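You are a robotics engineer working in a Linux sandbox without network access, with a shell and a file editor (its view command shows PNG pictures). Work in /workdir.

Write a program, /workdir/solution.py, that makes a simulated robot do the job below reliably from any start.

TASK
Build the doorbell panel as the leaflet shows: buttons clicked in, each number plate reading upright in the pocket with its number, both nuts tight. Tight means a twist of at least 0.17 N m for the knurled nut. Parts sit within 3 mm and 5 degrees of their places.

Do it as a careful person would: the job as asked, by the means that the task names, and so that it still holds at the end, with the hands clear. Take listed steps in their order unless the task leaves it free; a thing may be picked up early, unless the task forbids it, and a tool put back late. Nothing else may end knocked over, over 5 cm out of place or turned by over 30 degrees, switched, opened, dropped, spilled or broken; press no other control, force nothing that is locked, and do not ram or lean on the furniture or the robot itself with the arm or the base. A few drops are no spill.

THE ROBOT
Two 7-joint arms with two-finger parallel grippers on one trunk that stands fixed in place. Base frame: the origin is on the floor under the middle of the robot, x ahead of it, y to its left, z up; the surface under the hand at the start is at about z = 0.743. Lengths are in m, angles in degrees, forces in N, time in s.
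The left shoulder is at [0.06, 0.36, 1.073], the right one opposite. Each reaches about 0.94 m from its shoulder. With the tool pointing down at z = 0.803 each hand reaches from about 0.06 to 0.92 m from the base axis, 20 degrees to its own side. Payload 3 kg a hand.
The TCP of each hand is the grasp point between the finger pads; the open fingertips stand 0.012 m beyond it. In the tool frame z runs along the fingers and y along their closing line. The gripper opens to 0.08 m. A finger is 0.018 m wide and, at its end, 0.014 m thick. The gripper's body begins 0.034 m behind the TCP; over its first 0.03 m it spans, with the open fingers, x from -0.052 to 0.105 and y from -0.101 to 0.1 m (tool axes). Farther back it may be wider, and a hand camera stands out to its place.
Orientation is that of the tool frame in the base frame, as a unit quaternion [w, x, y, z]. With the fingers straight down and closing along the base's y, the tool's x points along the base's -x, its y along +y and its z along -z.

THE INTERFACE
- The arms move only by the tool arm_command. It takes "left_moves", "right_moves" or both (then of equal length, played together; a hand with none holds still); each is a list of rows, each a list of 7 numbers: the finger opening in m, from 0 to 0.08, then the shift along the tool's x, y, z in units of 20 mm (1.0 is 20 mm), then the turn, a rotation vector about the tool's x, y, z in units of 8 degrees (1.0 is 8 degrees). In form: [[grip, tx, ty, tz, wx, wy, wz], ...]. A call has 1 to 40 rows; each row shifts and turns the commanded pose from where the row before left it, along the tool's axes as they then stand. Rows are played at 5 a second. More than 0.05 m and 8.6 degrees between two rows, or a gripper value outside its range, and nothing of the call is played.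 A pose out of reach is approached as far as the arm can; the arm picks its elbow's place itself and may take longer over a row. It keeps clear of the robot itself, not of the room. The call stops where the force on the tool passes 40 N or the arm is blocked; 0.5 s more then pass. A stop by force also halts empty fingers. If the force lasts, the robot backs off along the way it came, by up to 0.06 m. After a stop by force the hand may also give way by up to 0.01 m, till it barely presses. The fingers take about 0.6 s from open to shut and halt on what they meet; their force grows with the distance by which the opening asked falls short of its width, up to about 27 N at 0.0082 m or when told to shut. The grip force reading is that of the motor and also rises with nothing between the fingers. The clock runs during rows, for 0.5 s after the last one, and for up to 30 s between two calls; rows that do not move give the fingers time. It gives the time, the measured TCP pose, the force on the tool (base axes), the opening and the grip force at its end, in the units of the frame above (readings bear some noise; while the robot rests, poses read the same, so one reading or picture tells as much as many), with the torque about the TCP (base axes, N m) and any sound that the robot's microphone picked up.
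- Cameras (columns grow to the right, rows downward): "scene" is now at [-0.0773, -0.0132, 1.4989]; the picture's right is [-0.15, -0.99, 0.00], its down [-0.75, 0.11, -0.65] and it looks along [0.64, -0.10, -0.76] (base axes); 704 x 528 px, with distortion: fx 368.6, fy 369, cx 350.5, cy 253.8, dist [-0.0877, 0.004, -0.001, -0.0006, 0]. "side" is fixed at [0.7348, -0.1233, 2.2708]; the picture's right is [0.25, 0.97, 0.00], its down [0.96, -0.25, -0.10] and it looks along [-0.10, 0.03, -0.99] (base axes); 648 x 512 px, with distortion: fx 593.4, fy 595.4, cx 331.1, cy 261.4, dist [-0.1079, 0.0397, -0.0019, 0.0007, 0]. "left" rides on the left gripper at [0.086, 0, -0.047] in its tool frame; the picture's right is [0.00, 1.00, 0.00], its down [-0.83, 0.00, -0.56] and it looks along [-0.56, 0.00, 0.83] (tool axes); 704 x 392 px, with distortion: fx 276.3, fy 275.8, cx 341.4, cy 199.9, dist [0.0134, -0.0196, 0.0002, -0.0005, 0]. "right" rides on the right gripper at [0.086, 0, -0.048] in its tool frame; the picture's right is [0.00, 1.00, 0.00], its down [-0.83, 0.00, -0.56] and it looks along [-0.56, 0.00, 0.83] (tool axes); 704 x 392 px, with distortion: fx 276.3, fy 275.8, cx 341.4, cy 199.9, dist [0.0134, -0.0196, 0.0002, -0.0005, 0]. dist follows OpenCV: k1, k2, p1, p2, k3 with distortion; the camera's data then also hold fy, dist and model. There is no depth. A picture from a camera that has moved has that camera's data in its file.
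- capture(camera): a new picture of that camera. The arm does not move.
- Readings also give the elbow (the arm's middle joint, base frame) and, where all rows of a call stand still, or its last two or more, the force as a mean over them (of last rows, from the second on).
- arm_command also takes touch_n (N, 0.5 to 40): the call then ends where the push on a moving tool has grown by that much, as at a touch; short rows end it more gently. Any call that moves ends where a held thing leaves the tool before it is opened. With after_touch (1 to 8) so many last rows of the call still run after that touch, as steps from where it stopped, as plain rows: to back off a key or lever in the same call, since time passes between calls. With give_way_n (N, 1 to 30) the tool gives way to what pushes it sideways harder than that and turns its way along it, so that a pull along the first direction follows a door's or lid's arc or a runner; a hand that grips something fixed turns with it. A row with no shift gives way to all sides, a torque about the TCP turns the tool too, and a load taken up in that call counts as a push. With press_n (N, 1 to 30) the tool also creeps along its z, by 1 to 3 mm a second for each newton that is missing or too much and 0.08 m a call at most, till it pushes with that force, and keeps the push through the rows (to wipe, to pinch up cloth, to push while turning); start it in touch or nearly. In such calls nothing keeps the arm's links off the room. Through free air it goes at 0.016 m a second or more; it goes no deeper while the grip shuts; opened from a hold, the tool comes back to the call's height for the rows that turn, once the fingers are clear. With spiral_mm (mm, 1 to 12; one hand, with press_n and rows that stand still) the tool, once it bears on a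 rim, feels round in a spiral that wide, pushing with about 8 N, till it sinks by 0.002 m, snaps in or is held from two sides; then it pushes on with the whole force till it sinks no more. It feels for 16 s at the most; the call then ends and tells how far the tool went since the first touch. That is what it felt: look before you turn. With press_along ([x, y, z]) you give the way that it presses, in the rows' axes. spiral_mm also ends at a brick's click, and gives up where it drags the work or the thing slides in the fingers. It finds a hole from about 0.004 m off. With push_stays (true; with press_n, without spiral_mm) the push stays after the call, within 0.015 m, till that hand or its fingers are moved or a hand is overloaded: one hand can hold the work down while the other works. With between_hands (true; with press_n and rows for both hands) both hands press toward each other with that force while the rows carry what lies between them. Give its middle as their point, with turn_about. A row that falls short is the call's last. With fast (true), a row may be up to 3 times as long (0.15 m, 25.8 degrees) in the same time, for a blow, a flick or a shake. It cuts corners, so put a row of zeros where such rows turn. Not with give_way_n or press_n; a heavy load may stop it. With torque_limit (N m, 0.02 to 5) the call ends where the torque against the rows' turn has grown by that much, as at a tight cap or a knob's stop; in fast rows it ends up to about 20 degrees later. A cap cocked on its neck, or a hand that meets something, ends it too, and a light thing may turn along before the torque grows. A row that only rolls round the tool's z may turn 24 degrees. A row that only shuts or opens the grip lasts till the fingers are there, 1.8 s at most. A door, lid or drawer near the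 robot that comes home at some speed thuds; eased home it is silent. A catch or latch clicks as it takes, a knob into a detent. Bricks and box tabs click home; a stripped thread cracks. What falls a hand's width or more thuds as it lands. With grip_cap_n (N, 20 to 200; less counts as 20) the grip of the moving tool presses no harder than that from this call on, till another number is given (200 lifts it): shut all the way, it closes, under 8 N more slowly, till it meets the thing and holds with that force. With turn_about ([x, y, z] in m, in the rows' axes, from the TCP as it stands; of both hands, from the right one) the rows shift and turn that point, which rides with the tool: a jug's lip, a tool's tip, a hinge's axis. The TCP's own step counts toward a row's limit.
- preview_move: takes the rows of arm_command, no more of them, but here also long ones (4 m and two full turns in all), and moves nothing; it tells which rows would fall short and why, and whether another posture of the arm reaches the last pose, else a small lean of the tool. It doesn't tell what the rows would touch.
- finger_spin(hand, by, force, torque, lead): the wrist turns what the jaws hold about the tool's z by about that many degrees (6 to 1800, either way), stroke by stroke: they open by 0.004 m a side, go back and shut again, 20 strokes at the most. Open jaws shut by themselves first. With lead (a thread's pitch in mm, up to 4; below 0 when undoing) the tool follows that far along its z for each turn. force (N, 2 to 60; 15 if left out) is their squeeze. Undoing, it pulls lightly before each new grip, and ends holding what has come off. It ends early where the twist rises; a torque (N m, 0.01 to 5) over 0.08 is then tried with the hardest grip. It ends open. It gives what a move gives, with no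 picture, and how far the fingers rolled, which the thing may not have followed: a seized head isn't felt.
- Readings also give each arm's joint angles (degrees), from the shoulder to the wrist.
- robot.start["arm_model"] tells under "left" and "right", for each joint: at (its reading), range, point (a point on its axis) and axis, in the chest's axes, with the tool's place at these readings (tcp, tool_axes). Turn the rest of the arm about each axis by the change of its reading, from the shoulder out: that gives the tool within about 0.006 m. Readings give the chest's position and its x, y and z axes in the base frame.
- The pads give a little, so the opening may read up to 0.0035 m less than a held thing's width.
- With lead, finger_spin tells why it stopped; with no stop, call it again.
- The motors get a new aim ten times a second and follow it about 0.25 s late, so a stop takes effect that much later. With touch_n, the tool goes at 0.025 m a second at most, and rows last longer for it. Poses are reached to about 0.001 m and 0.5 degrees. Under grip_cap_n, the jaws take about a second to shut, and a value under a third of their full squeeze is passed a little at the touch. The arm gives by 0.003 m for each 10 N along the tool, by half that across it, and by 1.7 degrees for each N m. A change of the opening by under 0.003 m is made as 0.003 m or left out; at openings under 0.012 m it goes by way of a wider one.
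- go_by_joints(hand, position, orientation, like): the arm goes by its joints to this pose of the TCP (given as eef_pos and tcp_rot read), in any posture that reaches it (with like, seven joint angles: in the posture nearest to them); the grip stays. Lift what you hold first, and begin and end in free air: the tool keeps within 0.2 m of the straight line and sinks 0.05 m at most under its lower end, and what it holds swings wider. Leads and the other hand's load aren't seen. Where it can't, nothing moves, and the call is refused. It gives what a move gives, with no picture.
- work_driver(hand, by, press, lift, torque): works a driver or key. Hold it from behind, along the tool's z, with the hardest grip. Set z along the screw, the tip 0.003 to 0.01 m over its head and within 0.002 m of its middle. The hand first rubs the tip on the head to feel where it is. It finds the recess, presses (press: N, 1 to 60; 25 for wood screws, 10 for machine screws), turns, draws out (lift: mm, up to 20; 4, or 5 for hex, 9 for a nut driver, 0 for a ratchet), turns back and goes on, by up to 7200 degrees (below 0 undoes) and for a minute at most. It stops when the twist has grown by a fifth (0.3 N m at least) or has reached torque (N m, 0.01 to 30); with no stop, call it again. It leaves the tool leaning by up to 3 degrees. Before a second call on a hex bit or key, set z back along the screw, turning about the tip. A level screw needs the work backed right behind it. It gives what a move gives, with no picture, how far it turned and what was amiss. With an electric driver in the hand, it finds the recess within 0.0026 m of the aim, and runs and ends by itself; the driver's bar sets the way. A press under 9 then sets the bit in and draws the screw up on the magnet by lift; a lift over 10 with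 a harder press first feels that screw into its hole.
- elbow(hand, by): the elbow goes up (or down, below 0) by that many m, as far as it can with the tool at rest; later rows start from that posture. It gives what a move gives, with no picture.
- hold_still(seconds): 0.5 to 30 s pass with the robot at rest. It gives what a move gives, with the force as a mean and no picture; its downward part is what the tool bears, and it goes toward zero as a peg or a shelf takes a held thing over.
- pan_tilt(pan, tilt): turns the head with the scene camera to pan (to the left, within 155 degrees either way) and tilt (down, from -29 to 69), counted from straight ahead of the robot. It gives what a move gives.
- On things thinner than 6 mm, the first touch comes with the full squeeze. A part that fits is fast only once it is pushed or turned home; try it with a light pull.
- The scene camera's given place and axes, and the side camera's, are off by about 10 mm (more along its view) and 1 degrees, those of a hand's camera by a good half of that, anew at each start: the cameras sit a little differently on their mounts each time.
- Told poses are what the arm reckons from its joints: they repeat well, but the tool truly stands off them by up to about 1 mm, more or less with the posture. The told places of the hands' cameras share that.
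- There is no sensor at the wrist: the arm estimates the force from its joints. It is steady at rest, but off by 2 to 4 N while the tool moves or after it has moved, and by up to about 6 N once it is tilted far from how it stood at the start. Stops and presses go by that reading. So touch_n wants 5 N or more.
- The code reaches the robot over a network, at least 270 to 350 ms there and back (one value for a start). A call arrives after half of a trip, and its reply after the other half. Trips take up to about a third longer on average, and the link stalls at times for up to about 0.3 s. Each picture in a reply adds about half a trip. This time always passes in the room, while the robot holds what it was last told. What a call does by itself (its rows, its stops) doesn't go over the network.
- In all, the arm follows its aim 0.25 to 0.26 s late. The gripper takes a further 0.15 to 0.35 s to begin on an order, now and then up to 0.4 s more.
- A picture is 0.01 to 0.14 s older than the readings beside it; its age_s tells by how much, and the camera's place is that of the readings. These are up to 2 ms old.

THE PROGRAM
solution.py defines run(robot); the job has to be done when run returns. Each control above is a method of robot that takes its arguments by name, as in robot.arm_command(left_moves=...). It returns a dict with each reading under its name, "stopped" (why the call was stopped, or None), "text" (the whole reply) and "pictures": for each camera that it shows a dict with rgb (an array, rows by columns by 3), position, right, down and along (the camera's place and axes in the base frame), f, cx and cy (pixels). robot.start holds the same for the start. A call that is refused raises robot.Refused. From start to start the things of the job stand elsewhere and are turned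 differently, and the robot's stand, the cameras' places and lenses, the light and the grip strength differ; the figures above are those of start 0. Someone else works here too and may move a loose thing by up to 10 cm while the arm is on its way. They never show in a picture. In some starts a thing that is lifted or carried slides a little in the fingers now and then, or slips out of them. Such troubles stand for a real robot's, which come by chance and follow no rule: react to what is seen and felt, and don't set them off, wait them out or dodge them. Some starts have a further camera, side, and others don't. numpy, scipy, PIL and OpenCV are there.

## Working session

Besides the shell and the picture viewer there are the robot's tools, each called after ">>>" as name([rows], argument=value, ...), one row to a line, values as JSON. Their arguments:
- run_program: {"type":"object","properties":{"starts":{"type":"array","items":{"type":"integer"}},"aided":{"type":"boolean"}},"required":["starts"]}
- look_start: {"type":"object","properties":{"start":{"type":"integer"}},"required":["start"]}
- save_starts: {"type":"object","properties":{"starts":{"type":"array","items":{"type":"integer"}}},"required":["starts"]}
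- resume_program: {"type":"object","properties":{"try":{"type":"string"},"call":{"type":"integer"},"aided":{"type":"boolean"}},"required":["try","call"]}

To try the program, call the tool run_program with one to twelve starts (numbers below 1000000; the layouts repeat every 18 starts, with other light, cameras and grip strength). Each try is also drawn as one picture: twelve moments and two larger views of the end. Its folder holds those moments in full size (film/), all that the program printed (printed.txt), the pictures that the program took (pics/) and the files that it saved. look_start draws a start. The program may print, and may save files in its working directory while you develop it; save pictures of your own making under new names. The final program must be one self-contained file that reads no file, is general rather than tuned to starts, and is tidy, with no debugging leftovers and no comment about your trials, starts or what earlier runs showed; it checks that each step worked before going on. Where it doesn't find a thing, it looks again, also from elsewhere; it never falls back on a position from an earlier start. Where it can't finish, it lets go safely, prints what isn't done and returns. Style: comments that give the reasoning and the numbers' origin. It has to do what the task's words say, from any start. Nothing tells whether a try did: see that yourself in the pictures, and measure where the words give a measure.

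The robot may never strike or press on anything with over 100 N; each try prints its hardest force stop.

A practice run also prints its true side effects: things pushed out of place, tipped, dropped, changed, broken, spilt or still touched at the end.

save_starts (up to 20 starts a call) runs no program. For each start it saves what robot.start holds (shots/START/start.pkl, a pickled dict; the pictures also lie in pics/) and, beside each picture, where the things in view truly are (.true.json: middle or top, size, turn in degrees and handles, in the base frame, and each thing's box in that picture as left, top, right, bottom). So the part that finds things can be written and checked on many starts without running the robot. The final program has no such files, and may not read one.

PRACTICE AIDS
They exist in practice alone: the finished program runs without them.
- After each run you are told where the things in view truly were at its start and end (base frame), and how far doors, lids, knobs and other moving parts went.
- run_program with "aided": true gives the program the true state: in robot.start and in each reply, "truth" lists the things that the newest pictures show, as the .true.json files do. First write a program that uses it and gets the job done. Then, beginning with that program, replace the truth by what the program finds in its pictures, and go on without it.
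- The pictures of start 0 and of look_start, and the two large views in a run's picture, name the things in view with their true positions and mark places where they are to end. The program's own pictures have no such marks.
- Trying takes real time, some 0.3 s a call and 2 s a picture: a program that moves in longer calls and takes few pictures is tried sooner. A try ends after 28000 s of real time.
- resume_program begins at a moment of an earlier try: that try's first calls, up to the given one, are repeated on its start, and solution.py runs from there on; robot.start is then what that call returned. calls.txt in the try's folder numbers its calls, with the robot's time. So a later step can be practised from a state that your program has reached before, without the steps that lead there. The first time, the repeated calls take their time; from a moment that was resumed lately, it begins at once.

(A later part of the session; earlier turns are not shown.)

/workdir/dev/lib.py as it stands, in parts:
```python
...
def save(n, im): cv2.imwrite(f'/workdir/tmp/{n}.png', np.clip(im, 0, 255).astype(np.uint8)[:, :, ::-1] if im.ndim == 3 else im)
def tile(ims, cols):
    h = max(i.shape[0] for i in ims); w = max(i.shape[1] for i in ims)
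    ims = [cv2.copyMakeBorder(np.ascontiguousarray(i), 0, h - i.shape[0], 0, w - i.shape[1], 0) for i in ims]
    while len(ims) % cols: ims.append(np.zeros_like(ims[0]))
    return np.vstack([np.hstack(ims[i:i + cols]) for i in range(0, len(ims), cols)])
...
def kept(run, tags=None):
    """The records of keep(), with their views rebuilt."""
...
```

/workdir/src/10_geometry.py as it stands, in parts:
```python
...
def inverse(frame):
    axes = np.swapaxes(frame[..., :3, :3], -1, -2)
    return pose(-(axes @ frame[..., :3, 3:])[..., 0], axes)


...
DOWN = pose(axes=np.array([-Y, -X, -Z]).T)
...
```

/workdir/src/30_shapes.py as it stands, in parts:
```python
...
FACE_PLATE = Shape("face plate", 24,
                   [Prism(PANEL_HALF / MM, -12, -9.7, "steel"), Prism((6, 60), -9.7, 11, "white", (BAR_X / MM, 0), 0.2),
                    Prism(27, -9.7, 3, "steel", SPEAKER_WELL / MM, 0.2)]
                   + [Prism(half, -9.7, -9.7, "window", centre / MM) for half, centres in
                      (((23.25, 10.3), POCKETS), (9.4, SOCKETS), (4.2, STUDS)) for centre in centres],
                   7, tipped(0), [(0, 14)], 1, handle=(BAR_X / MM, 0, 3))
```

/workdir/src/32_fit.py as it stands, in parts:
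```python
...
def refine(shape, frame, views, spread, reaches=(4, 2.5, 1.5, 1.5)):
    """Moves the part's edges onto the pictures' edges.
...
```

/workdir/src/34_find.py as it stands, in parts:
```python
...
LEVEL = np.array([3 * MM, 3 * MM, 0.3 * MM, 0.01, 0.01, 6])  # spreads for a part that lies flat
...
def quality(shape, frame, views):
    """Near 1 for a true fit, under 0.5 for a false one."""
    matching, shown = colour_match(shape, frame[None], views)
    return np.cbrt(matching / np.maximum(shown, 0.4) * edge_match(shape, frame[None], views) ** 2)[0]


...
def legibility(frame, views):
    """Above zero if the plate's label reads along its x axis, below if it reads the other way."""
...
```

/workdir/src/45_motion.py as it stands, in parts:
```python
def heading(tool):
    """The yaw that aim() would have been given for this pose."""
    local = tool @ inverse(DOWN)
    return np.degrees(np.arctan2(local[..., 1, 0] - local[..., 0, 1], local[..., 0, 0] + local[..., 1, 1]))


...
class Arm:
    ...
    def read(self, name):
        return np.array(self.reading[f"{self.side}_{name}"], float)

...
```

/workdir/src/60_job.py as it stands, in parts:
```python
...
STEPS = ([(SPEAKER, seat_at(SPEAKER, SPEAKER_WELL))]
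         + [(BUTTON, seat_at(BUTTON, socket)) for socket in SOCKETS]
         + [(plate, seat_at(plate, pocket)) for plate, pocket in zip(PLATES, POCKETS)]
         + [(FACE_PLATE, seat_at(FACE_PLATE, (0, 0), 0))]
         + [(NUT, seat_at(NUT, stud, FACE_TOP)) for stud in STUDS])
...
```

```bash
cd /workdir && cat > /tmp/a.py <<'E'
exec(open('/workdir/dev/lib.py').read())
ims=[]
for run in ('020_start4','020_start1','020_start7','021_start12'):
    r=kept(run,('final',))[0]; vs=r['views']; seat=STEPS[17][1]
    f=refine(FACE_PLATE,seat,vs,LEVEL,(8,4,2.5,1.5)); off=f@inverse(seat); print(run,(off[:3,3]*1000).round(1),heading(off@DOWN).round(2))
    print(' q',[round(float(quality(s,off@p,vs)),2) for s,p in STEPS]); print(' leg',[round(float(legibility(off@p,vs)),2) for s,p in STEPS[9:17]])
    ims.append(vs[0].rgb[:, 60:640])
save('a',tile(ims,2))
E
python3 /tmp/a.py; grep -h "last look" runs/020_*/trace.txt | awk '{print $6"/"$8}' | sort | head -12 | paste -s;  grep -h "last look" runs/020_*/trace.txt | awk '{print $8"/"$6}' | sort -g | head -12 | paste -s
```

```text
020_start4 [-0.   1.3  0.8] 0.21
 q [-0.51, 0.48, 0.52, 0.61, 0.67, -0.28, -0.51, -0.54, -0.55, -0.18, -0.5, -0.44, -0.61, -0.28, -0.49, -0.47, -0.33, 0.58, 0.34, 0.16]
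 leg [0.55, 0.39, 0.35, 0.43, 0.54, 0.4, 0.51, 0.33]
020_start1 [3.1 0.7 0.5] 0.09
 q [-0.52, 0.36, 0.43, 0.46, 0.51, -0.28, -0.35, -0.48, -0.5, -0.27, -0.44, -0.42, -0.51, -0.35, -0.46, -0.42, -0.37, 0.41, 0.21, 0.26]
 leg [0.21, -0.18, -0.09, -0.09, -0.13, -0.17, -0.1, -0.18]
020_start7 [-1.5 -0.4  0.6] -0.29
 q [-0.49, 0.45, 0.52, 0.63, 0.61, -0.41, -0.53, -0.54, -0.6, -0.35, -0.48, -0.4, -0.61, -0.38, -0.45, -0.43, -0.31, 0.6, 0.48, 0.15]
 leg [0.16, 0.12, -0.09, -0.1, 0.33, 0.19, 0.3, 0.1]
021_start12 [-2.1 -0.   0.6] 0.33
 q [-0.49, 0.51, 0.57, 0.63, 0.67, 0.29, -0.45, -0.46, -0.45, 0.33, -0.5, -0.35, -0.54, -0.21, -0.47, -0.42, -0.32, 0.61, 0.53, 0.43]
 leg [0.44, 0.41, 0.52, 0.47, 0.37, 0.2, 0.39, 0.31]
0.06/-0.96	0.22/0.25	0.37/0.84	0.52/0.14	0.56/0.49	0.61/0.79	0.62/0.57	0.65/0.44	0.65/0.59	0.66/0.72	0.67/0.96	0.69/0.52
-0.96/0.06	0.07/0.79	0.12/0.72	0.14/0.52	0.25/0.22	0.41/0.70	0.41/0.71	0.42/0.79	0.44/0.65	0.48/0.86	0.49/0.56	0.49/0.83
```

```bash
cd /workdir && ls && wc -l src/*.py dev/*.py && cat src/60_job.py
```

```text
dev
pics
runs
shots
solution.py
src
start0
tmp
   159 src/10_geometry.py
   230 src/20_view.py
    75 src/22_colour.py
    61 src/25_calibration.py
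   147 src/30_shapes.py
    36 src/32_fit.py
   161 src/34_find.py
    85 src/36_bench.py
   170 src/40_arm.py
   293 src/45_motion.py
   182 src/50_plan.py
   340 src/60_job.py
    59 dev/ba.py
    27 dev/ba2.py
    59 dev/ba_lin.py
    38 dev/base0.py
    12 dev/build.py
    13 dev/ed.py
    19 dev/fing.py
    18 dev/layouts.py
   108 dev/lib.py
    90 dev/logger.py
    12 dev/m_close.py
    11 dev/m_elbow.py
    42 dev/m_gather.py
    26 dev/m_nut.py
    58 dev/m_phys.py
    15 dev/mont.py
    18 dev/prep.py
    32 dev/room.py
    30 dev/room2.py
    19 dev/room3.py
    13 dev/setup.py
    11 dev/t_acc.py
    17 dev/t_cal0.py
    27 dev/t_cal1.py
    29 dev/t_col.py
    22 dev/t_col2.py
    31 dev/t_dims.py
    13 dev/t_dims2.py
     7 dev/t_dry.py
    21 dev/t_find.py
    23 dev/t_null.py
    16 dev/t_panel.py
    30 dev/t_plan.py
    14 dev/t_shift.py
    26 dev/vis0.py
  2945 total
# ======================================================================================
# The job
# ======================================================================================

def seat_at(shape, place, floor=FLOOR):
    return pose([*place, floor + shape.height / 2])


FACE_TOP = 2.5 * MM
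# In the leaflet's order: the kind of part, and its pose once it is fitted.
STEPS = ([(SPEAKER, seat_at(SPEAKER, SPEAKER_WELL))]
         + [(BUTTON, seat_at(BUTTON, socket)) for socket in SOCKETS]
         + [(plate, seat_at(plate, pocket)) for plate, pocket in zip(PLATES, POCKETS)]
         + [(FACE_PLATE, seat_at(FACE_PLATE, (0, 0), 0))]
         + [(NUT, seat_at(NUT, stud, FACE_TOP)) for stud in STUDS])

# Distance, yaw, pitch and roll of the looks at the panel. They vary all four, so that an
# error in the camera's mount can't pass for one in the panel's place.
CALIBRATION_LOOKS = [(0.24, 0, 20, 0), (0.17, 0, 15, 0), (0.17, -45, 5, 20), (0.14, -90, 10, 0), (0.20, -90, 35, 0),
                     (0.17, 0, 40, -20), (0.17, 45, 5, -20), (0.14, 90, 10, 0), (0.20, 90, 35, 0), (0.13, 0, 10, 0)]
SURVEY = np.array([(side * x, way * y + 0.02, MAT_Z) for side in (1, -1)
                   for x, way in ((0.25, 1), (0.45, -1)) for y in (-0.15, 0, 0.15)])
FEEL_SPEED = 0.012  # m/s: the arm stops 0.25 s late, which then adds under 10 N
TOUCH = 6  # above the 2 to 4 N by which the force reading is off
CLICK = 30  # push fits take up to about 25 N
THREAD_START = 7 * MM  # a nut slides down its stud till it is this far from its seat


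class Job:
    def __init__(self, robot):
        self.robot, self.room = robot, Room()
        self.inventory = Inventory(self.room)
        self.arms = []  # those that are calibrated

    # ---- Getting to know the bench ----

    def find_panel(self):
        """The panel's rough pose in the base frame."""
        ahead = shift(0.45, 0, PANEL_HEIGHT_GUESS) @ turn(Z, -90)
        pictures = self.robot.start["pictures"]
        for pan in (0, 35, -35, None):
            score, panel = max((match_panel(View(picture), ahead, 0.95, np.arange(-90, 91, 6), 5 * MM)
                                for picture in pictures.values()), key=lambda match: match[0])
            log('panel', score) #dev
            if score > 0.47:
                return panel
            if pan is not None:
                self.robot.pan_tilt(pan=pan, tilt=50)
                pictures = self.robot.capture(camera="scene")["pictures"]
        raise Trouble("the back panel is nowhere to be seen")

    def calibrate(self, arm):
        """Tells whether the arm got enough looks at the panel to work with."""
        goals = [arm.viewpoint((0.025, 0, 0), *look) for look in CALIBRATION_LOOKS[:2]]
        if goals[0] is None or goals[1] is None:
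            return False
        for look in CALIBRATION_LOOKS:
            view = self.look_at(arm, (0.025, 0, 0), *look)
            if view and arm.calibration.add(view):
                self.room.margin = 15 * MM
        log('calibrated', arm.side, len(arm.calibration.sightings), arm.calibration.values * 1000) #dev
        return len(arm.calibration.sightings) >= 5

    def set_up(self):
        panel = self.find_panel()
        arms = sorted((Arm(self.robot, side, self.room, panel) for side in ("left", "right")),
                      key=lambda arm: length(arm.shoulder))
        arms[0].other, arms[1].other = arms[1], arms[0]
        for arm in arms:
            arm.choose_rest()
        for arm in arms:
            arm.calibration = Calibration(arms[0].panel)
            arm.ready = self.calibrate(arm)
            if arm.ready:
                self.arms.append(arm)
                if self.room.leaflet is None:
                    views = [self.look_at(arm, (x, 0.17, 0), 0.3, 0, -10) for x in (-0.08, 0.08)]
                    self.room.leaflet = find_leaflet(views) if all(views) else None
                    log('leaflet', self.room.leaflet is not None and self.room.leaflet[:2, [3, 0]].T.ravel()) #dev
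            arm.calibration.sightings = []
        if not self.arms:
            raise Trouble("neither arm gets a good look at the panel")
        self.inventory.search(self.survey(SURVEY if self.arms[-1].side == "right" else np.roll(SURVEY, 6, 0)), BENCH)

    @staticmethod
    def look_at(arm, target, *how):
        """A picture of the target, or None if the arm can't get a view of it."""
        goal = arm.viewpoint(target, *how)
        if goal is None:
            return None
        arm.grip = OPEN
        try:
            arm.travel(goal)
        except Trouble as trouble:
            log('look_at', trouble) #dev
            return None
        return arm.look()

    def nearest_first(self, place):
        return sorted(self.arms, key=lambda arm: length(arm.shoulder - place))

    def survey(self, targets, yaw=0):
        views = []
        for target in targets:
            arm = self.nearest_first(target)[0]
            views.append(self.look_at(arm, target, 0.25, yaw, 20))
        return list(filter(None, views))

    def hunt(self, shape, near):
        """Looks for a lost part: around a place first, then everywhere, then from other sides."""
        x, y = grid(np.arange(-0.45, 0.46, 0.18), [-0.14, 0.01, 0.16])
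        targets = np.c_[x, y, 0 * x + MAT_Z]
        targets = targets[np.argsort(length(targets - near))]
        for yaw, group in itertools.product((0, 50, -50), np.split(targets, 6)):
            views = self.survey(group, yaw)
            if views:
                self.inventory.search(views, [group.min(0)[:2] - 0.15, group.max(0)[:2] + 0.15])
            if any(part.shape is shape for part in self.inventory.loose):
                return
        raise Trouble(f"the {shape.name} is nowhere to be seen")

    # ---- Taking a part ----

    def inspect(self, arm, part, yaw):
        """Measures the part and its neighbours from close by. Returns the pictures."""
        shape, views = part.shape, []
        distance = 0.22 if shape is FACE_PLATE else 0.15
        for turned, pitch, roll in ((0, 15, -20), (0, 15, 20), (-70, -5, 0), (70, -5, 0)):
            views += filter(None, [self.look_at(arm, part.place, distance, yaw + turned, pitch, roll)])
            if len(views) > 1:
                part.frame = frame = locate(shape, part.place, views, 2 if len(views) < 3 else 4)
                goodness = quality(shape, frame, views)
                log('inspect', shape.name, len(views), (part.place * 1000).round(1), 'tilt %.0f q %.2f' % (part.tilt, goodness), locate.fits) #dev
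                if goodness < POSSIBLE_FIT / 2 or (goodness > SURE_FIT and part.tilt < 1):
                    break
        keep('inspect', part, views) #dev
        if len(views) < 2 or min(quality(shape, part.frame, each) for each in (views, views[-2:])) < GOOD_FIT:
            self.inventory.loose.remove(part)
            raise Trouble(f"the {shape.name} isn't where it was")
        if shape in PLATES:
            log('legibility', legibility(part.frame, views)) #dev
            part.frame = part.frame @ turn(Z, 180 * (legibility(part.frame, views) < 0))
        self.inventory.update_around(part, views)
        return views

    def choose_move(self, arms, part, seat):
        """The arm and the move that bring the part on; and whether that is to its seat."""
        for arm in arms:
            move = direct_move(arm, self.inventory, part, seat)
            if move:
                return arm, move, True
        moves = [(arm, staging_move(arm, self.inventory, part)) for arm in arms]
        moves = [(arm, move, False) for arm, move in moves if move]
        return min(moves, key=lambda each: each[1].cost, default=(arms[0], None, False))

    def pick(self, arm, part, move, views):
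        """Grasps the part and lifts it. Returns its pose in the tool frame."""
        shape = part.shape
        arm.grip = move.opening
        arm.travel(move.grasp @ shift(z=-APPROACH), move.grasp)
        last = arm.look()
        seen = edge_match(shape, part.frame[None], [last])[0]
        matching, shown = colour_match(shape, part.frame[None], [last])
        log('last look edge %.2f colour %.2f' % (seen, matching[0] / shown[0])); keep('last', part, [last]) #dev
        if seen < 0.2 and matching < 0:
            raise Trouble(f"the {shape.name} has been moved")
        stop = arm.glide(move.grasp, touch_n=TOUCH + 2)
        log('at grasp', difference(move.grasp, arm.tool)[:3] * 1000, stop) #dev
        if apart(arm.tool, move.grasp)[0] > 2.5 * MM:
            raise Trouble(f"the fingers met something on their way to the {shape.name}")
        held = squared(shape, inverse(arm.tool) @ part.frame)
        arm.set_grip(0)
        keep('closed', part, [arm.look()], held) #dev
        self.inventory.loose.remove(part)
        arm.load = placed(held, shape.hull)
        arm.glide(shift(z=0.02) @ arm.aimed)
        self.check_grip(arm, part, held)
        return held

    @staticmethod
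    def check_grip(arm, part, held):
        if arm.read("finger_gap") < 8 * MM:
            raise Trouble(f"the {part.shape.name} isn't in the fingers")
        part.frame = arm.tool @ held

    # ---- Letting go of it ----

    def release(self, arm, spare):
        arm.set_grip(arm.read("finger_gap") + spare)
        arm.load = np.zeros((0, 3))

    def set_down(self, arm, part, held):
        goal = set_down_pose(arm, self.inventory, part, held)[0]
        if goal is None:
            raise Trouble(f"there is no place to set the {part.shape.name} down")
        log('set down', goal[:3, 3], 'heading', heading(goal), 'tilt', angle_between((goal @ held)[:3, 2], Z)) #dev
        arm.travel(shift(z=0.015) @ goal, goal)
        self.check_grip(arm, part, held)
        arm.glide(goal, touch_n=TOUCH)
        part.frame = arm.tool @ held
        keep('down', part, [arm.look()], held) #dev
        self.release(arm, 14 * MM)
        self.inventory.loose.append(part)
        arm.glide(shift(z=0.03) @ arm.aimed)

    def insert(self, arm, part, held, seat):
        """Lowers the held part into its seat, feeling for the opening if it meets the rim."""
        shape = part.shape
        goal = seat_pose(arm, self.inventory, part, held, seat)
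        if goal is None:
            raise Trouble(f"the seat of the {shape.name} is out of reach")
        # Heights over the seat: of the first contact, and of where its own weight takes the part.
        entry = {FACE_PLATE: STUD_TOP, NUT: STUD_TOP - FACE_TOP}.get(shape, -FLOOR)
        stop = {BUTTON: 1.7 * MM, NUT: THREAD_START}.get(shape, 0)
        arm.travel(shift(z=entry + 0.025) @ goal, goal)
        arm.glide(shift(z=entry + 8 * MM) @ goal)
        self.check_grip(arm, part, held)
        keep('hover', part, [arm.look()], held) #dev

        def short():
            return arm.tool[2, 3] - goal[2, 3] - stop

        arm.glide(shift(z=stop - 3 * MM) @ goal, FEEL_SPEED, touch_n=TOUCH + 4 * (shape is FACE_PLATE))
        log('inserted', shape.name, 'short %.1f' % (short() * 1000), difference(goal, arm.tool)[:2] * 1000) #dev
        for _ in range(2):
            if short() > 2.5 * MM:
                arm.play(np.array([arm.aimed] * 3), press_n=10, spiral_mm=3)
                log('spiral', 'short %.1f' % (short() * 1000), difference(goal, arm.tool)[:2] * 1000) #dev
        keep('seated', part, [arm.look()], held) #dev
        if short() > 3 * MM:
            raise Trouble(f"the {shape.name} doesn't go into its place")
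        part.frame = arm.tool @ held
        if shape is not NUT:
            self.release(arm, 5 * MM)

    def feel_top(self, arm, top, force, opening=0.0):
        """Pushes on a top with the fingertips. Returns how much higher than expected it is."""
        goal = aim(top + TIP * Z, heading(arm.aimed))
        if arm.grip != opening:
            arm.glide(shift(z=goal[2, 3] + 9 * MM - arm.aimed[2, 3]) @ arm.aimed)
            arm.set_grip(opening)
            arm.glide(shift(z=8 * MM) @ goal)
        # The arm gives by 0.3 mm for each newton.
        arm.glide(shift(z=-3 * MM - 0.35 * MM * force) @ goal, FEEL_SPEED, touch_n=force)
        log('top', force, difference(goal, arm.tool)[:3] * 1000, arm.reading.get("heard")) #dev
        return arm.tool[2, 3] - goal[2, 3]

    def press_home(self, arm, shape, seat):
        top = placed(seat, [[*shape.handle[:2], shape.height / 2]])[0]
        proud = self.feel_top(arm, top, TOUCH)
        if shape is BUTTON and -2.5 * MM < proud < 4 * MM:
            proud = self.feel_top(arm, top, CLICK)
            if proud > MM and not arm.reading.get("heard"):
                proud = self.feel_top(arm, top, CLICK + 6)
        elif 2 * MM < proud < 4 * MM:
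            proud = self.feel_top(arm, top, 2 * TOUCH)
        arm.glide(shift(z=0.02) @ arm.aimed)
        if not -2.5 * MM < proud < (1.2 * MM if shape is BUTTON else 2 * MM):
            raise Trouble(f"the {shape.name} doesn't sit in its place")

    def tighten(self, arm, seat):
        arm.load = np.zeros((0, 3))
        top, facing, proud = seat[:3, 3] + NUT.height / 2 * Z, heading(arm.aimed), THREAD_START
        for _ in range(4):
            reply = arm.call("finger_spin", hand=arm.side, by=1800, lead=1.0, torque=0.3)
            arm.grip = float(arm.read("finger_gap"))
            log('spun', (arm.tool[:3, 3] - seat[:3, 3]) * 1000); keep('spun', Part(NUT, seat), [arm.look()]) #dev
            arm.go(aim(top + (TIP + 0.015) * Z, facing), aim(top + TIP * Z, facing))
            proud = self.feel_top(arm, top, TOUCH, 13 * MM)
            arm.glide(shift(z=4 * MM) @ arm.aimed)
            arm.set_grip(34 * MM)
            arm.glide(aim(seat[:3, 3] + (TIP + proud) * Z, facing), touch_n=TOUCH + 2)
            if proud < 1.5 * MM: twist_test(arm) #dev
        arm.glide(shift(z=0.03) @ arm.aimed)
        if abs(proud) > 1.5 * MM:
            raise Trouble("the nut doesn't run down")

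    # ---- One step of the leaflet ----

    def fit(self, shape, seat):
        inventory, near, troubles = self.inventory, np.zeros(3), 0
        for _ in range(14):
            if not any(part.shape is shape for part in inventory.loose):
                self.hunt(shape, near)
            part = min((part for part in inventory.loose if part.shape is shape),
                       key=lambda part: part.troubles + length(part.place[:2] - STAGE))
            arm, move, _ = self.choose_move(self.nearest_first(part.place), part, seat)
            held = None
            try:
                views = self.inspect(arm, part, arm.easy_heading(part.place))
                _, move, direct = self.choose_move([arm], part, seat)
                log('PLAN', shape.name, arm.side, move and ('direct' if direct else 'stage', round(heading(move.grasp)), round(angle_between(move.grasp[:3, 2], -Z)), move.opening, round(heading(move.goal)))) #dev
                if not move:
                    raise Trouble(f"there is no way to grasp the {shape.name}")
                held = self.pick(arm, part, move, views)
                if not direct:
                    self.set_down(arm, part, held)
                    continue
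                self.insert(arm, part, held, seat)
                held = None
                inventory.loose.append(part)
                if shape is NUT:
                    self.tighten(arm, seat)
                else:
                    self.press_home(arm, shape, seat)
                inventory.loose.remove(part)
                inventory.fitted.append(Part(shape, seat))
                return
            except Trouble as trouble:
                log('TROUBLE', trouble) #dev
                part.troubles, troubles, near = part.troubles + 1, troubles + 1, part.place
                self.clear_hand(arm, part, held)
                if troubles > 6:
                    raise
        raise Trouble(f"the {shape.name} can't be brought to its place")

    def clear_hand(self, arm, part, held):
        """After a trouble: lifts the hand, and sets down on the mat what it still holds."""
        if arm.lowest(arm.tool) < CRUISE:
            arm.glide(shift(z=0.03) @ arm.tool)
        if held is not None and arm.read("finger_gap") > 8 * MM:
            self.set_down(arm, part, held)
        arm.load = np.zeros((0, 3))


def run(robot):
    job, done = Job(robot), 0
    try:
        resumed = resume(job) #dev
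        if resumed is not None: done, job.set_up = resumed, lambda: None #dev
        job.set_up()
        for shape, seat in STEPS[done:]:
            checkpoint(job, done) #dev
            job.fit(shape, seat)
            done += 1
    except Trouble as trouble:
        print(f"Stopped: {trouble}. Not fitted: {', '.join(shape.name for shape, _ in STEPS[done:])}.")
    final_look(job) #dev
    for arm in job.arms:
        arm.park()
```

```bash
cd /workdir && cat src/45_motion.py
```

```text
def heading(tool):
    """The yaw that aim() would have been given for this pose."""
    local = tool @ inverse(DOWN)
    return np.degrees(np.arctan2(local[..., 1, 0] - local[..., 0, 1], local[..., 0, 0] + local[..., 1, 1]))


def blend(start, goal, share, spin=0.0):
    """Poses on the straight way from start to goal, which turns by spin about the vertical."""
    share = np.asarray(share, float)
    lean = rotation_vector(inverse(start) @ turn(Z, -spin) @ goal)
    poses = turn(Z, spin * share) @ start @ turn(lean, np.degrees(share))
    poses[..., :3, 3] = start[:3, 3] + share[..., None] * (goal[:3, 3] - start[:3, 3])
    return poses


def steps(start, goal, speed, spin=0.0):
    """The way from start to goal as one pose for each row."""
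    lean = apart(turn(Z, spin) @ start, goal)[1]
    rows = max(apart(start, goal)[0] / (speed * ROW_TIME), (abs(spin) + lean) / ROW_TURN)
    rows = int(np.ceil(rows - 1e-3))
    return blend(start, goal, np.arange(1, rows + 1) / rows, spin) if rows else np.zeros((0, 4, 4))


def through(poses):
    return np.concatenate([steps(a, b, CARRY_SPEED) for a, b in zip(poses, poses[1:])])


ROW_TIME, ROW_TURN, MOST_ROWS = 0.2, 8.4, 40
FREE_SPEED, CARRY_SPEED, CLOSE_SPEED = 0.22, 0.14, 0.05  # m/s
CRUISE = 45 * MM  # the lowest point of a travelling hand: above all that stands on the panel
HOP = -6 * MM  # the same for a short way beside the panel: above the loose parts
TUCK = 40  # degrees of the third joint that take the elbow away from the walls
CAMERA = np.array([0.086, 0, -0.047])  # in the tool frame
SIGHT = unit(np.array([-0.42, 0, 0.907]))  # toward the middle of the picture's part without fingers


class Arm:
    """One arm with its hand camera. Its methods take and give poses in the panel's frame."""

    def __init__(self, robot, side, room, panel):
        self.robot, self.side, self.room = robot, side, room
        self.kinematics = Kinematics(robot.start, side)
        self.calibration = Calibration(panel)
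        self.reading = robot.start
        self.commanded = self.told  # base frame
        self.mount = inverse(self.told) @ View(robot.start["pictures"][side]).told
        self.grip = OPEN
        self.load = np.zeros((0, 3))  # points on what it holds, in the tool frame
        self.other = None
        self.ready = False  # till it is calibrated
        self.rest = None  # the posture in which it waits while the other arm works

    # ---- Readings ----

    def read(self, name):
        return np.array(self.reading[f"{self.side}_{name}"], float)

    @property
    def told(self):
        return pose(self.read("eef_pos"), Rotation.from_quat(np.roll(self.read("tcp_rot"), -1)).as_matrix())

    @property
    def panel(self):
        return self.calibration.panel

    @property
    def tool(self):
        return inverse(self.panel) @ self.told

    @property
    def aimed(self):
        return inverse(self.panel) @ self.commanded

    @property
    def shoulder(self):
        return placed(inverse(self.panel), self.kinematics.points)[0]

    def look(self):
        view = View(self.robot.capture(camera=self.side)["pictures"][self.side])
        view.told_tool, view.gap = view.told @ inverse(self.mount), float(self.read("finger_gap"))
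        self.calibration.apply(view)
        return view

    # ---- Planning ----

    def easy_heading(self, place):
        """The tool's heading at a place that leaves the wrist in the middle of its range."""
        out = place - self.shoulder
        return np.degrees(np.arctan2(-out[..., 0], out[..., 1]))

    def strain(self, places):
        """How far the places lie outside the ring in which the arm is neither folded nor stretched."""
        radius = length((places - self.shoulder)[..., :2])
        return np.abs(radius - np.clip(radius, 0.42, 0.72)) * self.ready

    def spheres(self, joints):
        centres, radii = self.kinematics.spheres(joints)
        return placed(inverse(self.panel), centres), radii

    def room_around(self, joints, reached, berth=0.04):
        """How far each posture keeps from the room and the resting other arm; -1 out of reach."""
        result = np.full(len(joints), -1.0)
        if reached.any():
            centres, radii = self.spheres(joints[reached])
            nearest = self.room.clearance(centres)
            if self.other.rest is not None:
                others, sizes = self.other.spheres(self.other.rest)
                large = sizes > 0.02  # grown by the berth, these cover the other gripper too
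                nearest = np.minimum(nearest, (length(centres[:, :, None] - others[large]) - sizes[large]).min(2) - berth)
            result[reached] = (nearest - radii).min(1)
        return result

    def leeway(self, goals):
        """The room around the arm at each pose, with the elbow tucked in where that helps."""
        result = self.room_around(*self.kinematics.solve(self.panel @ goals), 0.08)
        for tuck in (TUCK, -TUCK):
            tight = (result > -0.08) & (result < 0.03)
            if tight.any():
                tucked = self.room_around(*self.kinematics.solve(self.panel @ goals[tight], tuck), 0.08)
                result[tight] = np.maximum(result[tight], tucked)
        return result

    def first_fit(self, goals, costs, margin):
        """The cheapest of the poses that the arm reaches with that much leeway, or None."""
        for chunk in np.array_split(np.argsort(costs), len(goals) // 120 + 1):
            good = chunk[self.leeway(goals[chunk]) > margin] if len(chunk) else []
            if len(good):
                return goals[good[0]]
        return None

    def lowest(self, tools):
        """Height of the lowest point of the hand and its load."""
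        tips = placed(tools, np.r_[finger_points(self.read("finger_gap")), self.load])[..., 2]
        body = placed(tools, HAND_SPHERES[:, :3])[..., 2] - HAND_SPHERES[:, 3]
        return np.minimum(tips.min(-1), body.min(-1))

    def viewpoint(self, target, distance, yaw=0.0, pitch=25.0, roll=0.0):
        """The reachable pose that comes nearest to this way of looking at the target."""
        farther, turned, pitched, rolled = grid([1, 1.25, 1.6], np.arange(-80, 81, 20),
                                                np.arange(-60, 31, 10), np.arange(-45, 46, 15))
        goals = (aim(target, yaw + turned, pitch + pitched, roll + rolled)
                 @ pose(-CAMERA - distance * farther[:, None] * SIGHT))
        costs = ((farther - 1) / 0.4) ** 2 + (turned / 40) ** 2 + (pitched / 25) ** 2 + (rolled / 25) ** 2
        high = (self.lowest(goals) > 0.03) & (goals[:, 2, 2] < -0.6)
        return self.first_fit(goals[high], costs[high], self.room.margin)

    def way_up(self, tool):
        """Three poses that lead up to cruising height, first out from under what hangs above."""
        low, high = (shift(z=max(0.0, height - self.lowest(tool))) @ tool for height in (HOP, CRUISE))
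        inward = shift(-np.sign(tool[0, 3]) * np.array([0, 0.025, 0.05, 0.08]))
        *leeways, here = self.leeway(np.array([*(inward @ high), tool]))
        inward = inward[np.argmax(np.array(leeways) >= min(here - MM, self.room.margin))]
        return [low, inward @ low, inward @ high]

    def routes(self, goal):
        """Ways to the goal, the shortest first: up, across by way of open space, and down.

        Each is a first leg, a posture to take after it (or None), and a second leg.
        """
        speed = CARRY_SPEED if len(self.load) else FREE_SPEED
        start = self.aimed
        rise, fall = [start, *self.way_up(start)], [goal, *self.way_up(goal)][::-1]
        # The wrist's range is under a full turn, so it decides which way round to go.
        change = self.kinematics.solve(self.panel @ goal[None])[0][0] - self.read("joint angles")
        by_joints = (change[0] + change[2]) * self.kinematics.axes[0, 2] + change[6] * self.kinematics.axes[6, 2]
        likely = by_joints + wrapped(heading(goal) - heading(start) - by_joints)
        hub = np.array([np.clip(self.shoulder[0], -0.2, 0.2), max(self.shoulder[1] + 0.4, -0.3), 0.12])
        hub[1] = max(hub[1], -0.12) if len(self.load) else hub[1]  # a load stays over the bench
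        detours = (0, 0), (0.25, 1), (0.5, 0), (0.55, 1), (0.85, 0.2), (1, 1)
        for spin, (pull, sideways) in itertools.product((likely, likely - np.copysign(360, likely)), detours):
            near, far = (blend(end, aim(hub + (1 - sideways) * (end[:3, 3] - hub) * X, heading(end)), pull)
                         for end in (rise[-1], fall[0]))
            up, across = np.concatenate([through(rise), steps(rise[-1], near, speed)]), steps(near, far, speed, spin)
            down = np.concatenate([steps(far, fall[0], speed), through(fall), goal[None]])
            yield np.concatenate([up, across]), None, down
            for tuck in (0, TUCK, -TUCK):
                postures, reached = self.kinematics.solve(self.panel @ np.array([far, near]), tuck)
                if reached[0]:
                    yield np.concatenate([up, across]), postures[0], down
                if reached[1]:
                    yield up, postures[1], np.concatenate([across, down])

    def route(self, goal, onward, drift):
        """The first way that is clear, together with the poses that are to follow it."""
        joints = self.read("joint angles")
        here = self.room_around(joints[None], np.array([True]))[0]
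        there = self.leeway(np.array([goal, *onward])).min()
        best = -np.inf, None
        for first, posture, second in self.routes(goal):
            early = self.kinematics.follow(joints, self.panel @ np.array([self.aimed, *first]))
            late = self.kinematics.follow(early[0][-1] if posture is None else posture,
                                          self.panel @ np.array([*second, *onward]))
            # Near its ends a way can't be roomier than they are.
            spare = min(self.room_around(*early).min() - min(self.room.margin, here - MM, there - MM),
                        self.room_around(*late).min() - min(self.room.margin, max(there - MM, 3 * MM)))
            aloft = np.concatenate([first, second])
            aloft = aloft[self.lowest(aloft) > CRUISE - MM]
            if len(self.load) and len(aloft):
                spare = min(spare, self.room.clearance(placed(aloft, self.load)).min() - 15 * MM)
            if spare > best[0]: why = (here, there, spare, early, late) #dev
            drifted = posture is None and abs(late[0][-1, 2]) > drift
            if spare >= 0 and not drifted:
                return first, posture, second
            if spare > best[0]:
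                best = spare, (first, posture, second)
        if best[0] < -max(min(self.room.margin, here, there) - 2 * MM, MM):
            log('NOWAY here %.3f there %.3f spare %.3f' % why[:3], culprit(self, *why[3]), '|', culprit(self, *why[4]), 'from', self.aimed[:3, 3], 'to', goal[:3, 3], joints.round(), [self.kinematics.solve(self.panel @ goal[None], t)[0][0].round() for t in (0, TUCK, -TUCK)], heading(self.aimed), heading(goal)) #dev
            raise Trouble(f"the {self.side} arm finds no clear way")
        return best[1]

    # ---- Moving ----

    def call(self, control, **arguments):
        """Runs a control after which the commanded pose is the measured one."""
        self.reading = getattr(self.robot, control)(**arguments)
        self.commanded = self.told
        return self.reading

    def play(self, poses, **options):
        """Moves through the poses, one to a row. Returns why it was stopped, or None."""
        for first in range(0, len(poses), MOST_ROWS - 1):
            # Rows are relative, so the first one makes up for what the last call was off by.
            chunk = np.array([self.told, self.commanded, *(self.panel @ poses[first:first + MOST_ROWS - 1])])
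            moves = inverse(chunk[:-1]) @ chunk[1:]
            rows = np.c_[np.full(len(moves), self.grip), moves[:, :3, 3] / (20 * MM),
                         np.degrees(rotation_vector(moves)) / 8]
            reply = self.call("arm_command", **{f"{self.side}_moves": rows.tolist()}, **options)
            if reply["stopped"]:
                return reply["stopped"]
            distance, angle = apart(self.told, chunk[-1])
            if distance > 6 * MM or angle > 2.5:
                return "it fell short"
            self.commanded = chunk[-1]
        return None

    def stay(self, rows, **options):
        """Plays rows that don't move the tool."""
        aimed = self.commanded
        reply = self.call("arm_command", **{f"{self.side}_moves": [[self.grip] + [0] * 6] * rows}, **options)
        if not options and not reply["stopped"]:
            self.commanded = aimed

    def glide(self, goal, speed=CLOSE_SPEED, **options):
        """Goes straight to the goal. Returns why it was stopped, or None."""
        return self.play(np.concatenate([steps(self.aimed, goal, speed), goal[None]]), **options)

        self.grip = float(np.clip(opening, 0, OPEN))
        self.stay(1)

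    def take_posture(self, joints):
        """Swings the elbow while the tool stays where it is."""
        goal = self.commanded
        quaternion = np.roll(Rotation.from_matrix(goal[:3, :3]).as_quat(), 1)
        try:
            self.call("go_by_joints", hand=self.side, position=goal[:3, 3].tolist(),
                      orientation=quaternion.tolist(), like=joints.tolist())
        except self.robot.Refused as refusal:
            return str(refusal)
        return self.reading["stopped"]

    def go(self, goal, *onward):
        """Goes to the goal through free air, in a posture that also suits the onward poses."""
        # The elbow is put back up once it has drifted, since the calibration holds best there.
        for drift in (30 if onward else TUCK + 15, 90, 90):
            first, posture, second = self.route(goal, onward, drift)
            if posture is None:
                stop = self.play(np.concatenate([first, second]))
            else:
                stop = self.play(first) or self.take_posture(posture) or self.play(second)
            if not stop:
                return
        raise Trouble(f"the {self.side} arm didn't get there: {stop}")

    def travel(self, goal, *onward):
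        self.other.park()
        self.go(goal, *onward)

    def choose_rest(self):
        """A posture drawn back to the arm's own side, as far as the walls allow."""
        outward = 1 if self.side == "left" else -1
        swing, radius = grid(np.arange(-20, 46, 5), [0.34, 0.40])
        goals = (pose(self.kinematics.points[0]) @ turn(Z, outward * swing - 90)
                 @ aim(np.c_[0 * radius, radius, 0 * radius - 0.05]))
        joints, reached = self.kinematics.solve(goals)
        room = self.room_around(joints, reached)
        best = np.argmin(100 * radius - swing + 3000 * np.maximum(0.06 - room, 0))
        self.rest = joints[best] if room[best] > 0.02 else self.read("joint angles")

    def park(self):
        goal = self.kinematics.forward(self.rest)[0]
        if apart(self.told, goal)[0] > 0.03:
            self.go(inverse(self.panel) @ goal)
```

```bash
cd /workdir && cat src/50_plan.py
```

```text
# ======================================================================================
# Choosing grasps, and places to set a part down
# ======================================================================================

APPROACH = 28 * MM  # a grasp begins this far back along the fingers
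STAGE = np.array([0.03, -0.15])  # the free strip of mat before the panel, which both arms reach


class Move:
    """One carry: the tool's pose and opening for the grasp, and its pose for letting go."""

    def __init__(self, grasp, opening, goal, cost=0.0):
        self.grasp, self.opening, self.goal, self.cost = grasp, opening, goal, cost


def squared(shape, held):
    """The part's pose in the tool frame once the pads have centred and squared it."""
    handle = held @ pose(shape.handle)
    if shape.round:
        line = unit(Y - held[1, 2] * held[:3, 2])
    else:
        axis = np.argmax(np.abs(held[1, :2]))
        line = held[:3, axis] * np.sign(held[1, axis])
    twist = unit(np.cross(line, Y)) * np.radians(angle_between(line, Y))
    return nudged(handle, np.r_[-handle[1, 3] * Y, twist]) @ pose(-shape.handle)


def hand_clearance(inventory, tools, openings, part):
    """How far the fingers keep from the ground, and the whole hand from all else but the part."""
    body = inventory.clearance(placed(tools, HAND_SPHERES[:, :3]), part) - HAND_SPHERES[:, 3]
    shut = finger_points(0.0)
    fingers = placed(tools, shut + np.sign(shut[:, 1:2]) * Y * np.reshape(openings, (-1, 1, 1)) / 2)
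    return (inventory.room.clearance(fingers).min(1),
            np.minimum(inventory.from_parts(fingers, part).min(1), body.min(1) - MM))


def grasps(inventory, part, upright, offset):
    """Tool poses, openings and costs of the grasps that touch nothing else.

    An upright grasp is one with which the part goes into its place. The others lean about
    the closing line and reach deeper, for righting a part or for getting at a far one.
    """
    shape, frame = part.shape, part.frame
    if shape.round and part.tilt > 1:  # so that its level diameter is among the choices
        level = unit(np.cross(Z, frame[:3, 2]) + 1e-9 * frame[:3, 0])
        frame = pose(part.place, np.c_[level, np.cross(frame[:3, 2], level), frame[:3, 2]])
    sides = np.array(shape.sides[:1] if upright else shape.sides, float)
    side, around, lean, askew, depth, spare = grid(
        np.arange(len(sides)), np.arange(0, 360, 15 if shape.round else 180),
        [0] if upright else [-26, -22, -15, -8, 0, 10, 20, 28, 34, 39, 43], [0] if part.level else [0, 0.5, 1],
        shape.depth + np.array([0, -3] if upright else [3, 0, -3]) * MM, np.array([14, 7]) * MM)
    closing = rotated(frame, turn(Z, sides[side, 0] + around)[:, :3, 0])
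    slope = np.degrees(np.arcsin(np.clip(closing[:, 2], -1, 1)))
    tools = (aim(placed(frame, [shape.handle])[0] + offset, np.degrees(np.arctan2(closing[:, 1], closing[:, 0])))
             @ turn(X, slope * (1 - askew)) @ turn(Y, lean)
             @ shift(np.clip(lean / 7, -4, 4) * MM, 0, depth - TIP))  # the pads' lowest corner goes under the middle
    widths = sides[side, 1] * MM
    costs = (np.abs(slope * askew) / 8 + np.abs(slope) / 30 + (depth.max() - depth) / (2.5 * MM)
             + (spare < 10 * MM) * 0.6 + np.abs(lean) / 100)

    keep = np.flatnonzero((np.abs(slope) < 35) & (np.abs(slope * askew) < 20) & ((askew == 0) | (np.abs(slope) > 8)))
    tools, widths, openings, costs = tools[keep], widths[keep], (widths + spare)[keep], costs[keep]
    ground, others = np.min([hand_clearance(inventory, tools @ shift(z=-back), gaps, part) for back, gaps in
                             ((0, widths), (0, openings), (APPROACH / 2, openings))], 0)
    clear = (ground > 0.8 * MM) & (others > 1.5 * MM)
    return tools[clear], openings[clear], (costs + np.maximum(6 * MM - others, 0) / (3 * MM))[clear]


def reachable_grasps(arm, inventory, part, upright, extra_cost=None, short=0.0):
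    """Yields the grasps that the arm can make, the best first: tool pose, opening, cost."""
    tools, openings, costs = grasps(inventory, part, upright, short * unit((arm.shoulder - part.place) * [1, 1, 0]))
    costs = costs + np.abs(wrapped(heading(tools) - arm.easy_heading(part.place))) / 180
    if extra_cost and len(tools):
        costs = costs + extra_cost(tools)
    order = np.argsort(costs)
    for first in range(0, len(order), 100):
        chunk = order[first:first + 100]
        leeway = np.minimum(arm.leeway(tools[chunk]), arm.leeway(tools[chunk] @ shift(z=-APPROACH)))
        cramped = costs[chunk] + np.maximum(12 * MM - leeway, 0) / (12 * MM)
        for index in np.argsort(cramped):
            if leeway[index] > 3 * MM:
                yield tools[chunk[index]], openings[chunk[index]], cramped[index]


def seat_pose(arm, inventory, part, held, seat):
    """The tool's pose with the held part in its seat, or None."""
    shape = part.shape
    tools = seat @ turn(Z, np.arange(0, 360, 15) if shape.round else [0]) @ inverse(held)
    others = hand_clearance(inventory, tools, (shape.sides[0][1] + 4) * MM, part)[1]
    costs = np.maximum(5 * MM - others, 0) / MM + np.abs(wrapped(heading(tools) - arm.easy_heading(seat[:3, 3]))) / 90
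    return arm.first_fit(tools[others > 0], costs[others > 0], 3 * MM)


def direct_move(arm, inventory, part, seat):
    """A move that takes the part straight to its seat, or None."""
    if part.tilt < 3:
        for grasp, opening, _ in itertools.islice(reachable_grasps(arm, inventory, part, True), 8):
            goal = seat_pose(arm, inventory, part, inverse(grasp) @ part.frame, seat)
            if goal is not None:
                return Move(grasp, opening, goal)
    return None


# The camera side of the hand clears the mat down to about -26 degrees, the other up to 43.
RELEASE_PITCHES = np.array([-27, -24, -21, -18, -12, -6, 0, 10, 20, 28, 34, 39])


def landing(shape, frames):
    """The tilt at which parts that are let go in these poses come to rest, and their fall to it."""
    falls = angle_between(rotated(frames, shape.rests[:, 2, :3]), Z)
    rest_tilts = angle_between(shape.rests[:, 2, :3], Z)
    if shape.round:
        falls = np.abs(angle_between(frames[..., :3, 2], Z)[..., None] - rest_tilts)
    else:  # a plate lies on either of two opposite sides alike
        falls = np.minimum(falls, angle_between(rotated(frames @ turn(Z, 180), shape.rests[:, 2, :3]), Z))
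    rest = np.where(falls[..., 0] < shape.self_righting, 0, np.argmin(falls + 360 * (rest_tilts < 1), -1))
    return rest_tilts[rest], np.take_along_axis(falls, rest[..., None], -1)[..., 0]


def landing_cost(shape, frames):
    tilt, fall = landing(shape, frames)
    return tilt / 12 + (fall / 16) ** 2 + 20 * (fall > 38)


def free_spots(inventory, part):
    """Places on the mat with room for the part and for the fingers around it."""
    spots = plane(MAT[0] + 0.045, MAT[1] - 0.045, 0.025, MAT_Z + 0.05).reshape(-1, 3)
    room = np.minimum(box_distance(spots, (*-PANEL_HALF, -1), (*PANEL_HALF, 1)),
                      inventory.from_parts(spots - 0.045 * Z, part, 0.2))
    needed = min(part.shape.radius + 0.035, 0.15)
    return spots[room >= min(needed, np.sort(room)[-6])]


def set_down_pose(arm, inventory, part, held):
    """The tool's pose for setting the held part on the mat, as nearly upright as may be, and its cost."""
    shape = part.shape
    outcomes = landing_cost(shape, aim((0, 0, 0), 0, RELEASE_PITCHES) @ held)
    spots = free_spots(inventory, part)
    spot, yaw, pitch = grid(np.arange(len(spots)), np.arange(-180, 180, 20),
                            np.flatnonzero(outcomes < outcomes.min() + 9))
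    tools = aim(spots[spot], yaw, RELEASE_PITCHES[pitch])
    askew = 0 if shape.round else angle_between((tools @ held)[:, :3, 0], X) / (40 if shape is FACE_PLATE else 300)
    awkward = length(spots[:, :2] - STAGE) / 0.12 + (2 * arm.strain(spots) + arm.other.strain(spots)) / 0.05
    costs = (outcomes[pitch] + awkward[spot] + askew
             + np.abs(wrapped(yaw - arm.easy_heading(spots[spot]))) / 300)
    order = np.argsort(costs)
    for first in range(0, min(len(order), 6000), 300):
        chunk = order[first:first + 300]
        frames = lowered(shape, tools[chunk] @ held)
        goals = frames @ inverse(held)
        ground, others = hand_clearance(inventory, goals, OPEN, part)
        good = (ground > 0.3 * MM) & (others > 3 * MM) & inside(placed(frames, shape.hull), MAT, 0.03).all(1)
        good &= (ground_height(placed(frames, shape.skin)) < 0).all(1)
        if good.any():
            good[good] = np.minimum(arm.leeway(goals[good]), arm.leeway(shift(z=0.05) @ goals[good]) / 4) > 3 * MM
        # One that will still lie tipped has to point where a leaning hand can get at its top.
        tipped_over = good & (landing(shape, frames)[0] > 0)
        if tipped_over.any():
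            tops = frames[tipped_over, :3, 2]
            again = aim(frames[tipped_over, :3, 3] + 12 * MM * Z, np.degrees(np.arctan2(-tops[:, 0], tops[:, 1])), 39)
            good[tipped_over] = (arm.leeway(again) > 3 * MM) & (hand_clearance(inventory, again, OPEN, part)[1] > 3 * MM)
        if good.any():
            return goals[good][0], costs[chunk][good][0]
    return None, np.inf


def staging_move(arm, inventory, part):
    """The best move that sets the part on the mat for another grasp, or None."""
    def best_landing(tools):
        frames = aim((0, 0, 0), 0, RELEASE_PITCHES[1:]) @ (inverse(tools) @ part.frame)[:, None]
        return landing_cost(part.shape, frames).min(1)

    moves = []
    for short in np.array([0, 4, 8] if part.shape in PLATES else [0, 3]) * MM:  # at the end of the arm's reach
        options = reachable_grasps(arm, inventory, part, False, best_landing, short)
        for grasp, opening, cost in itertools.islice(options, 4):
            goal, more = set_down_pose(arm, inventory, part, squared(part.shape, inverse(grasp) @ part.frame))
            if goal is not None:
                moves.append(Move(grasp, opening, goal, cost - best_landing(grasp[None])[0] + more + short / MM))
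        if moves:
            return min(moves, key=lambda move: move.cost)
    return None
```

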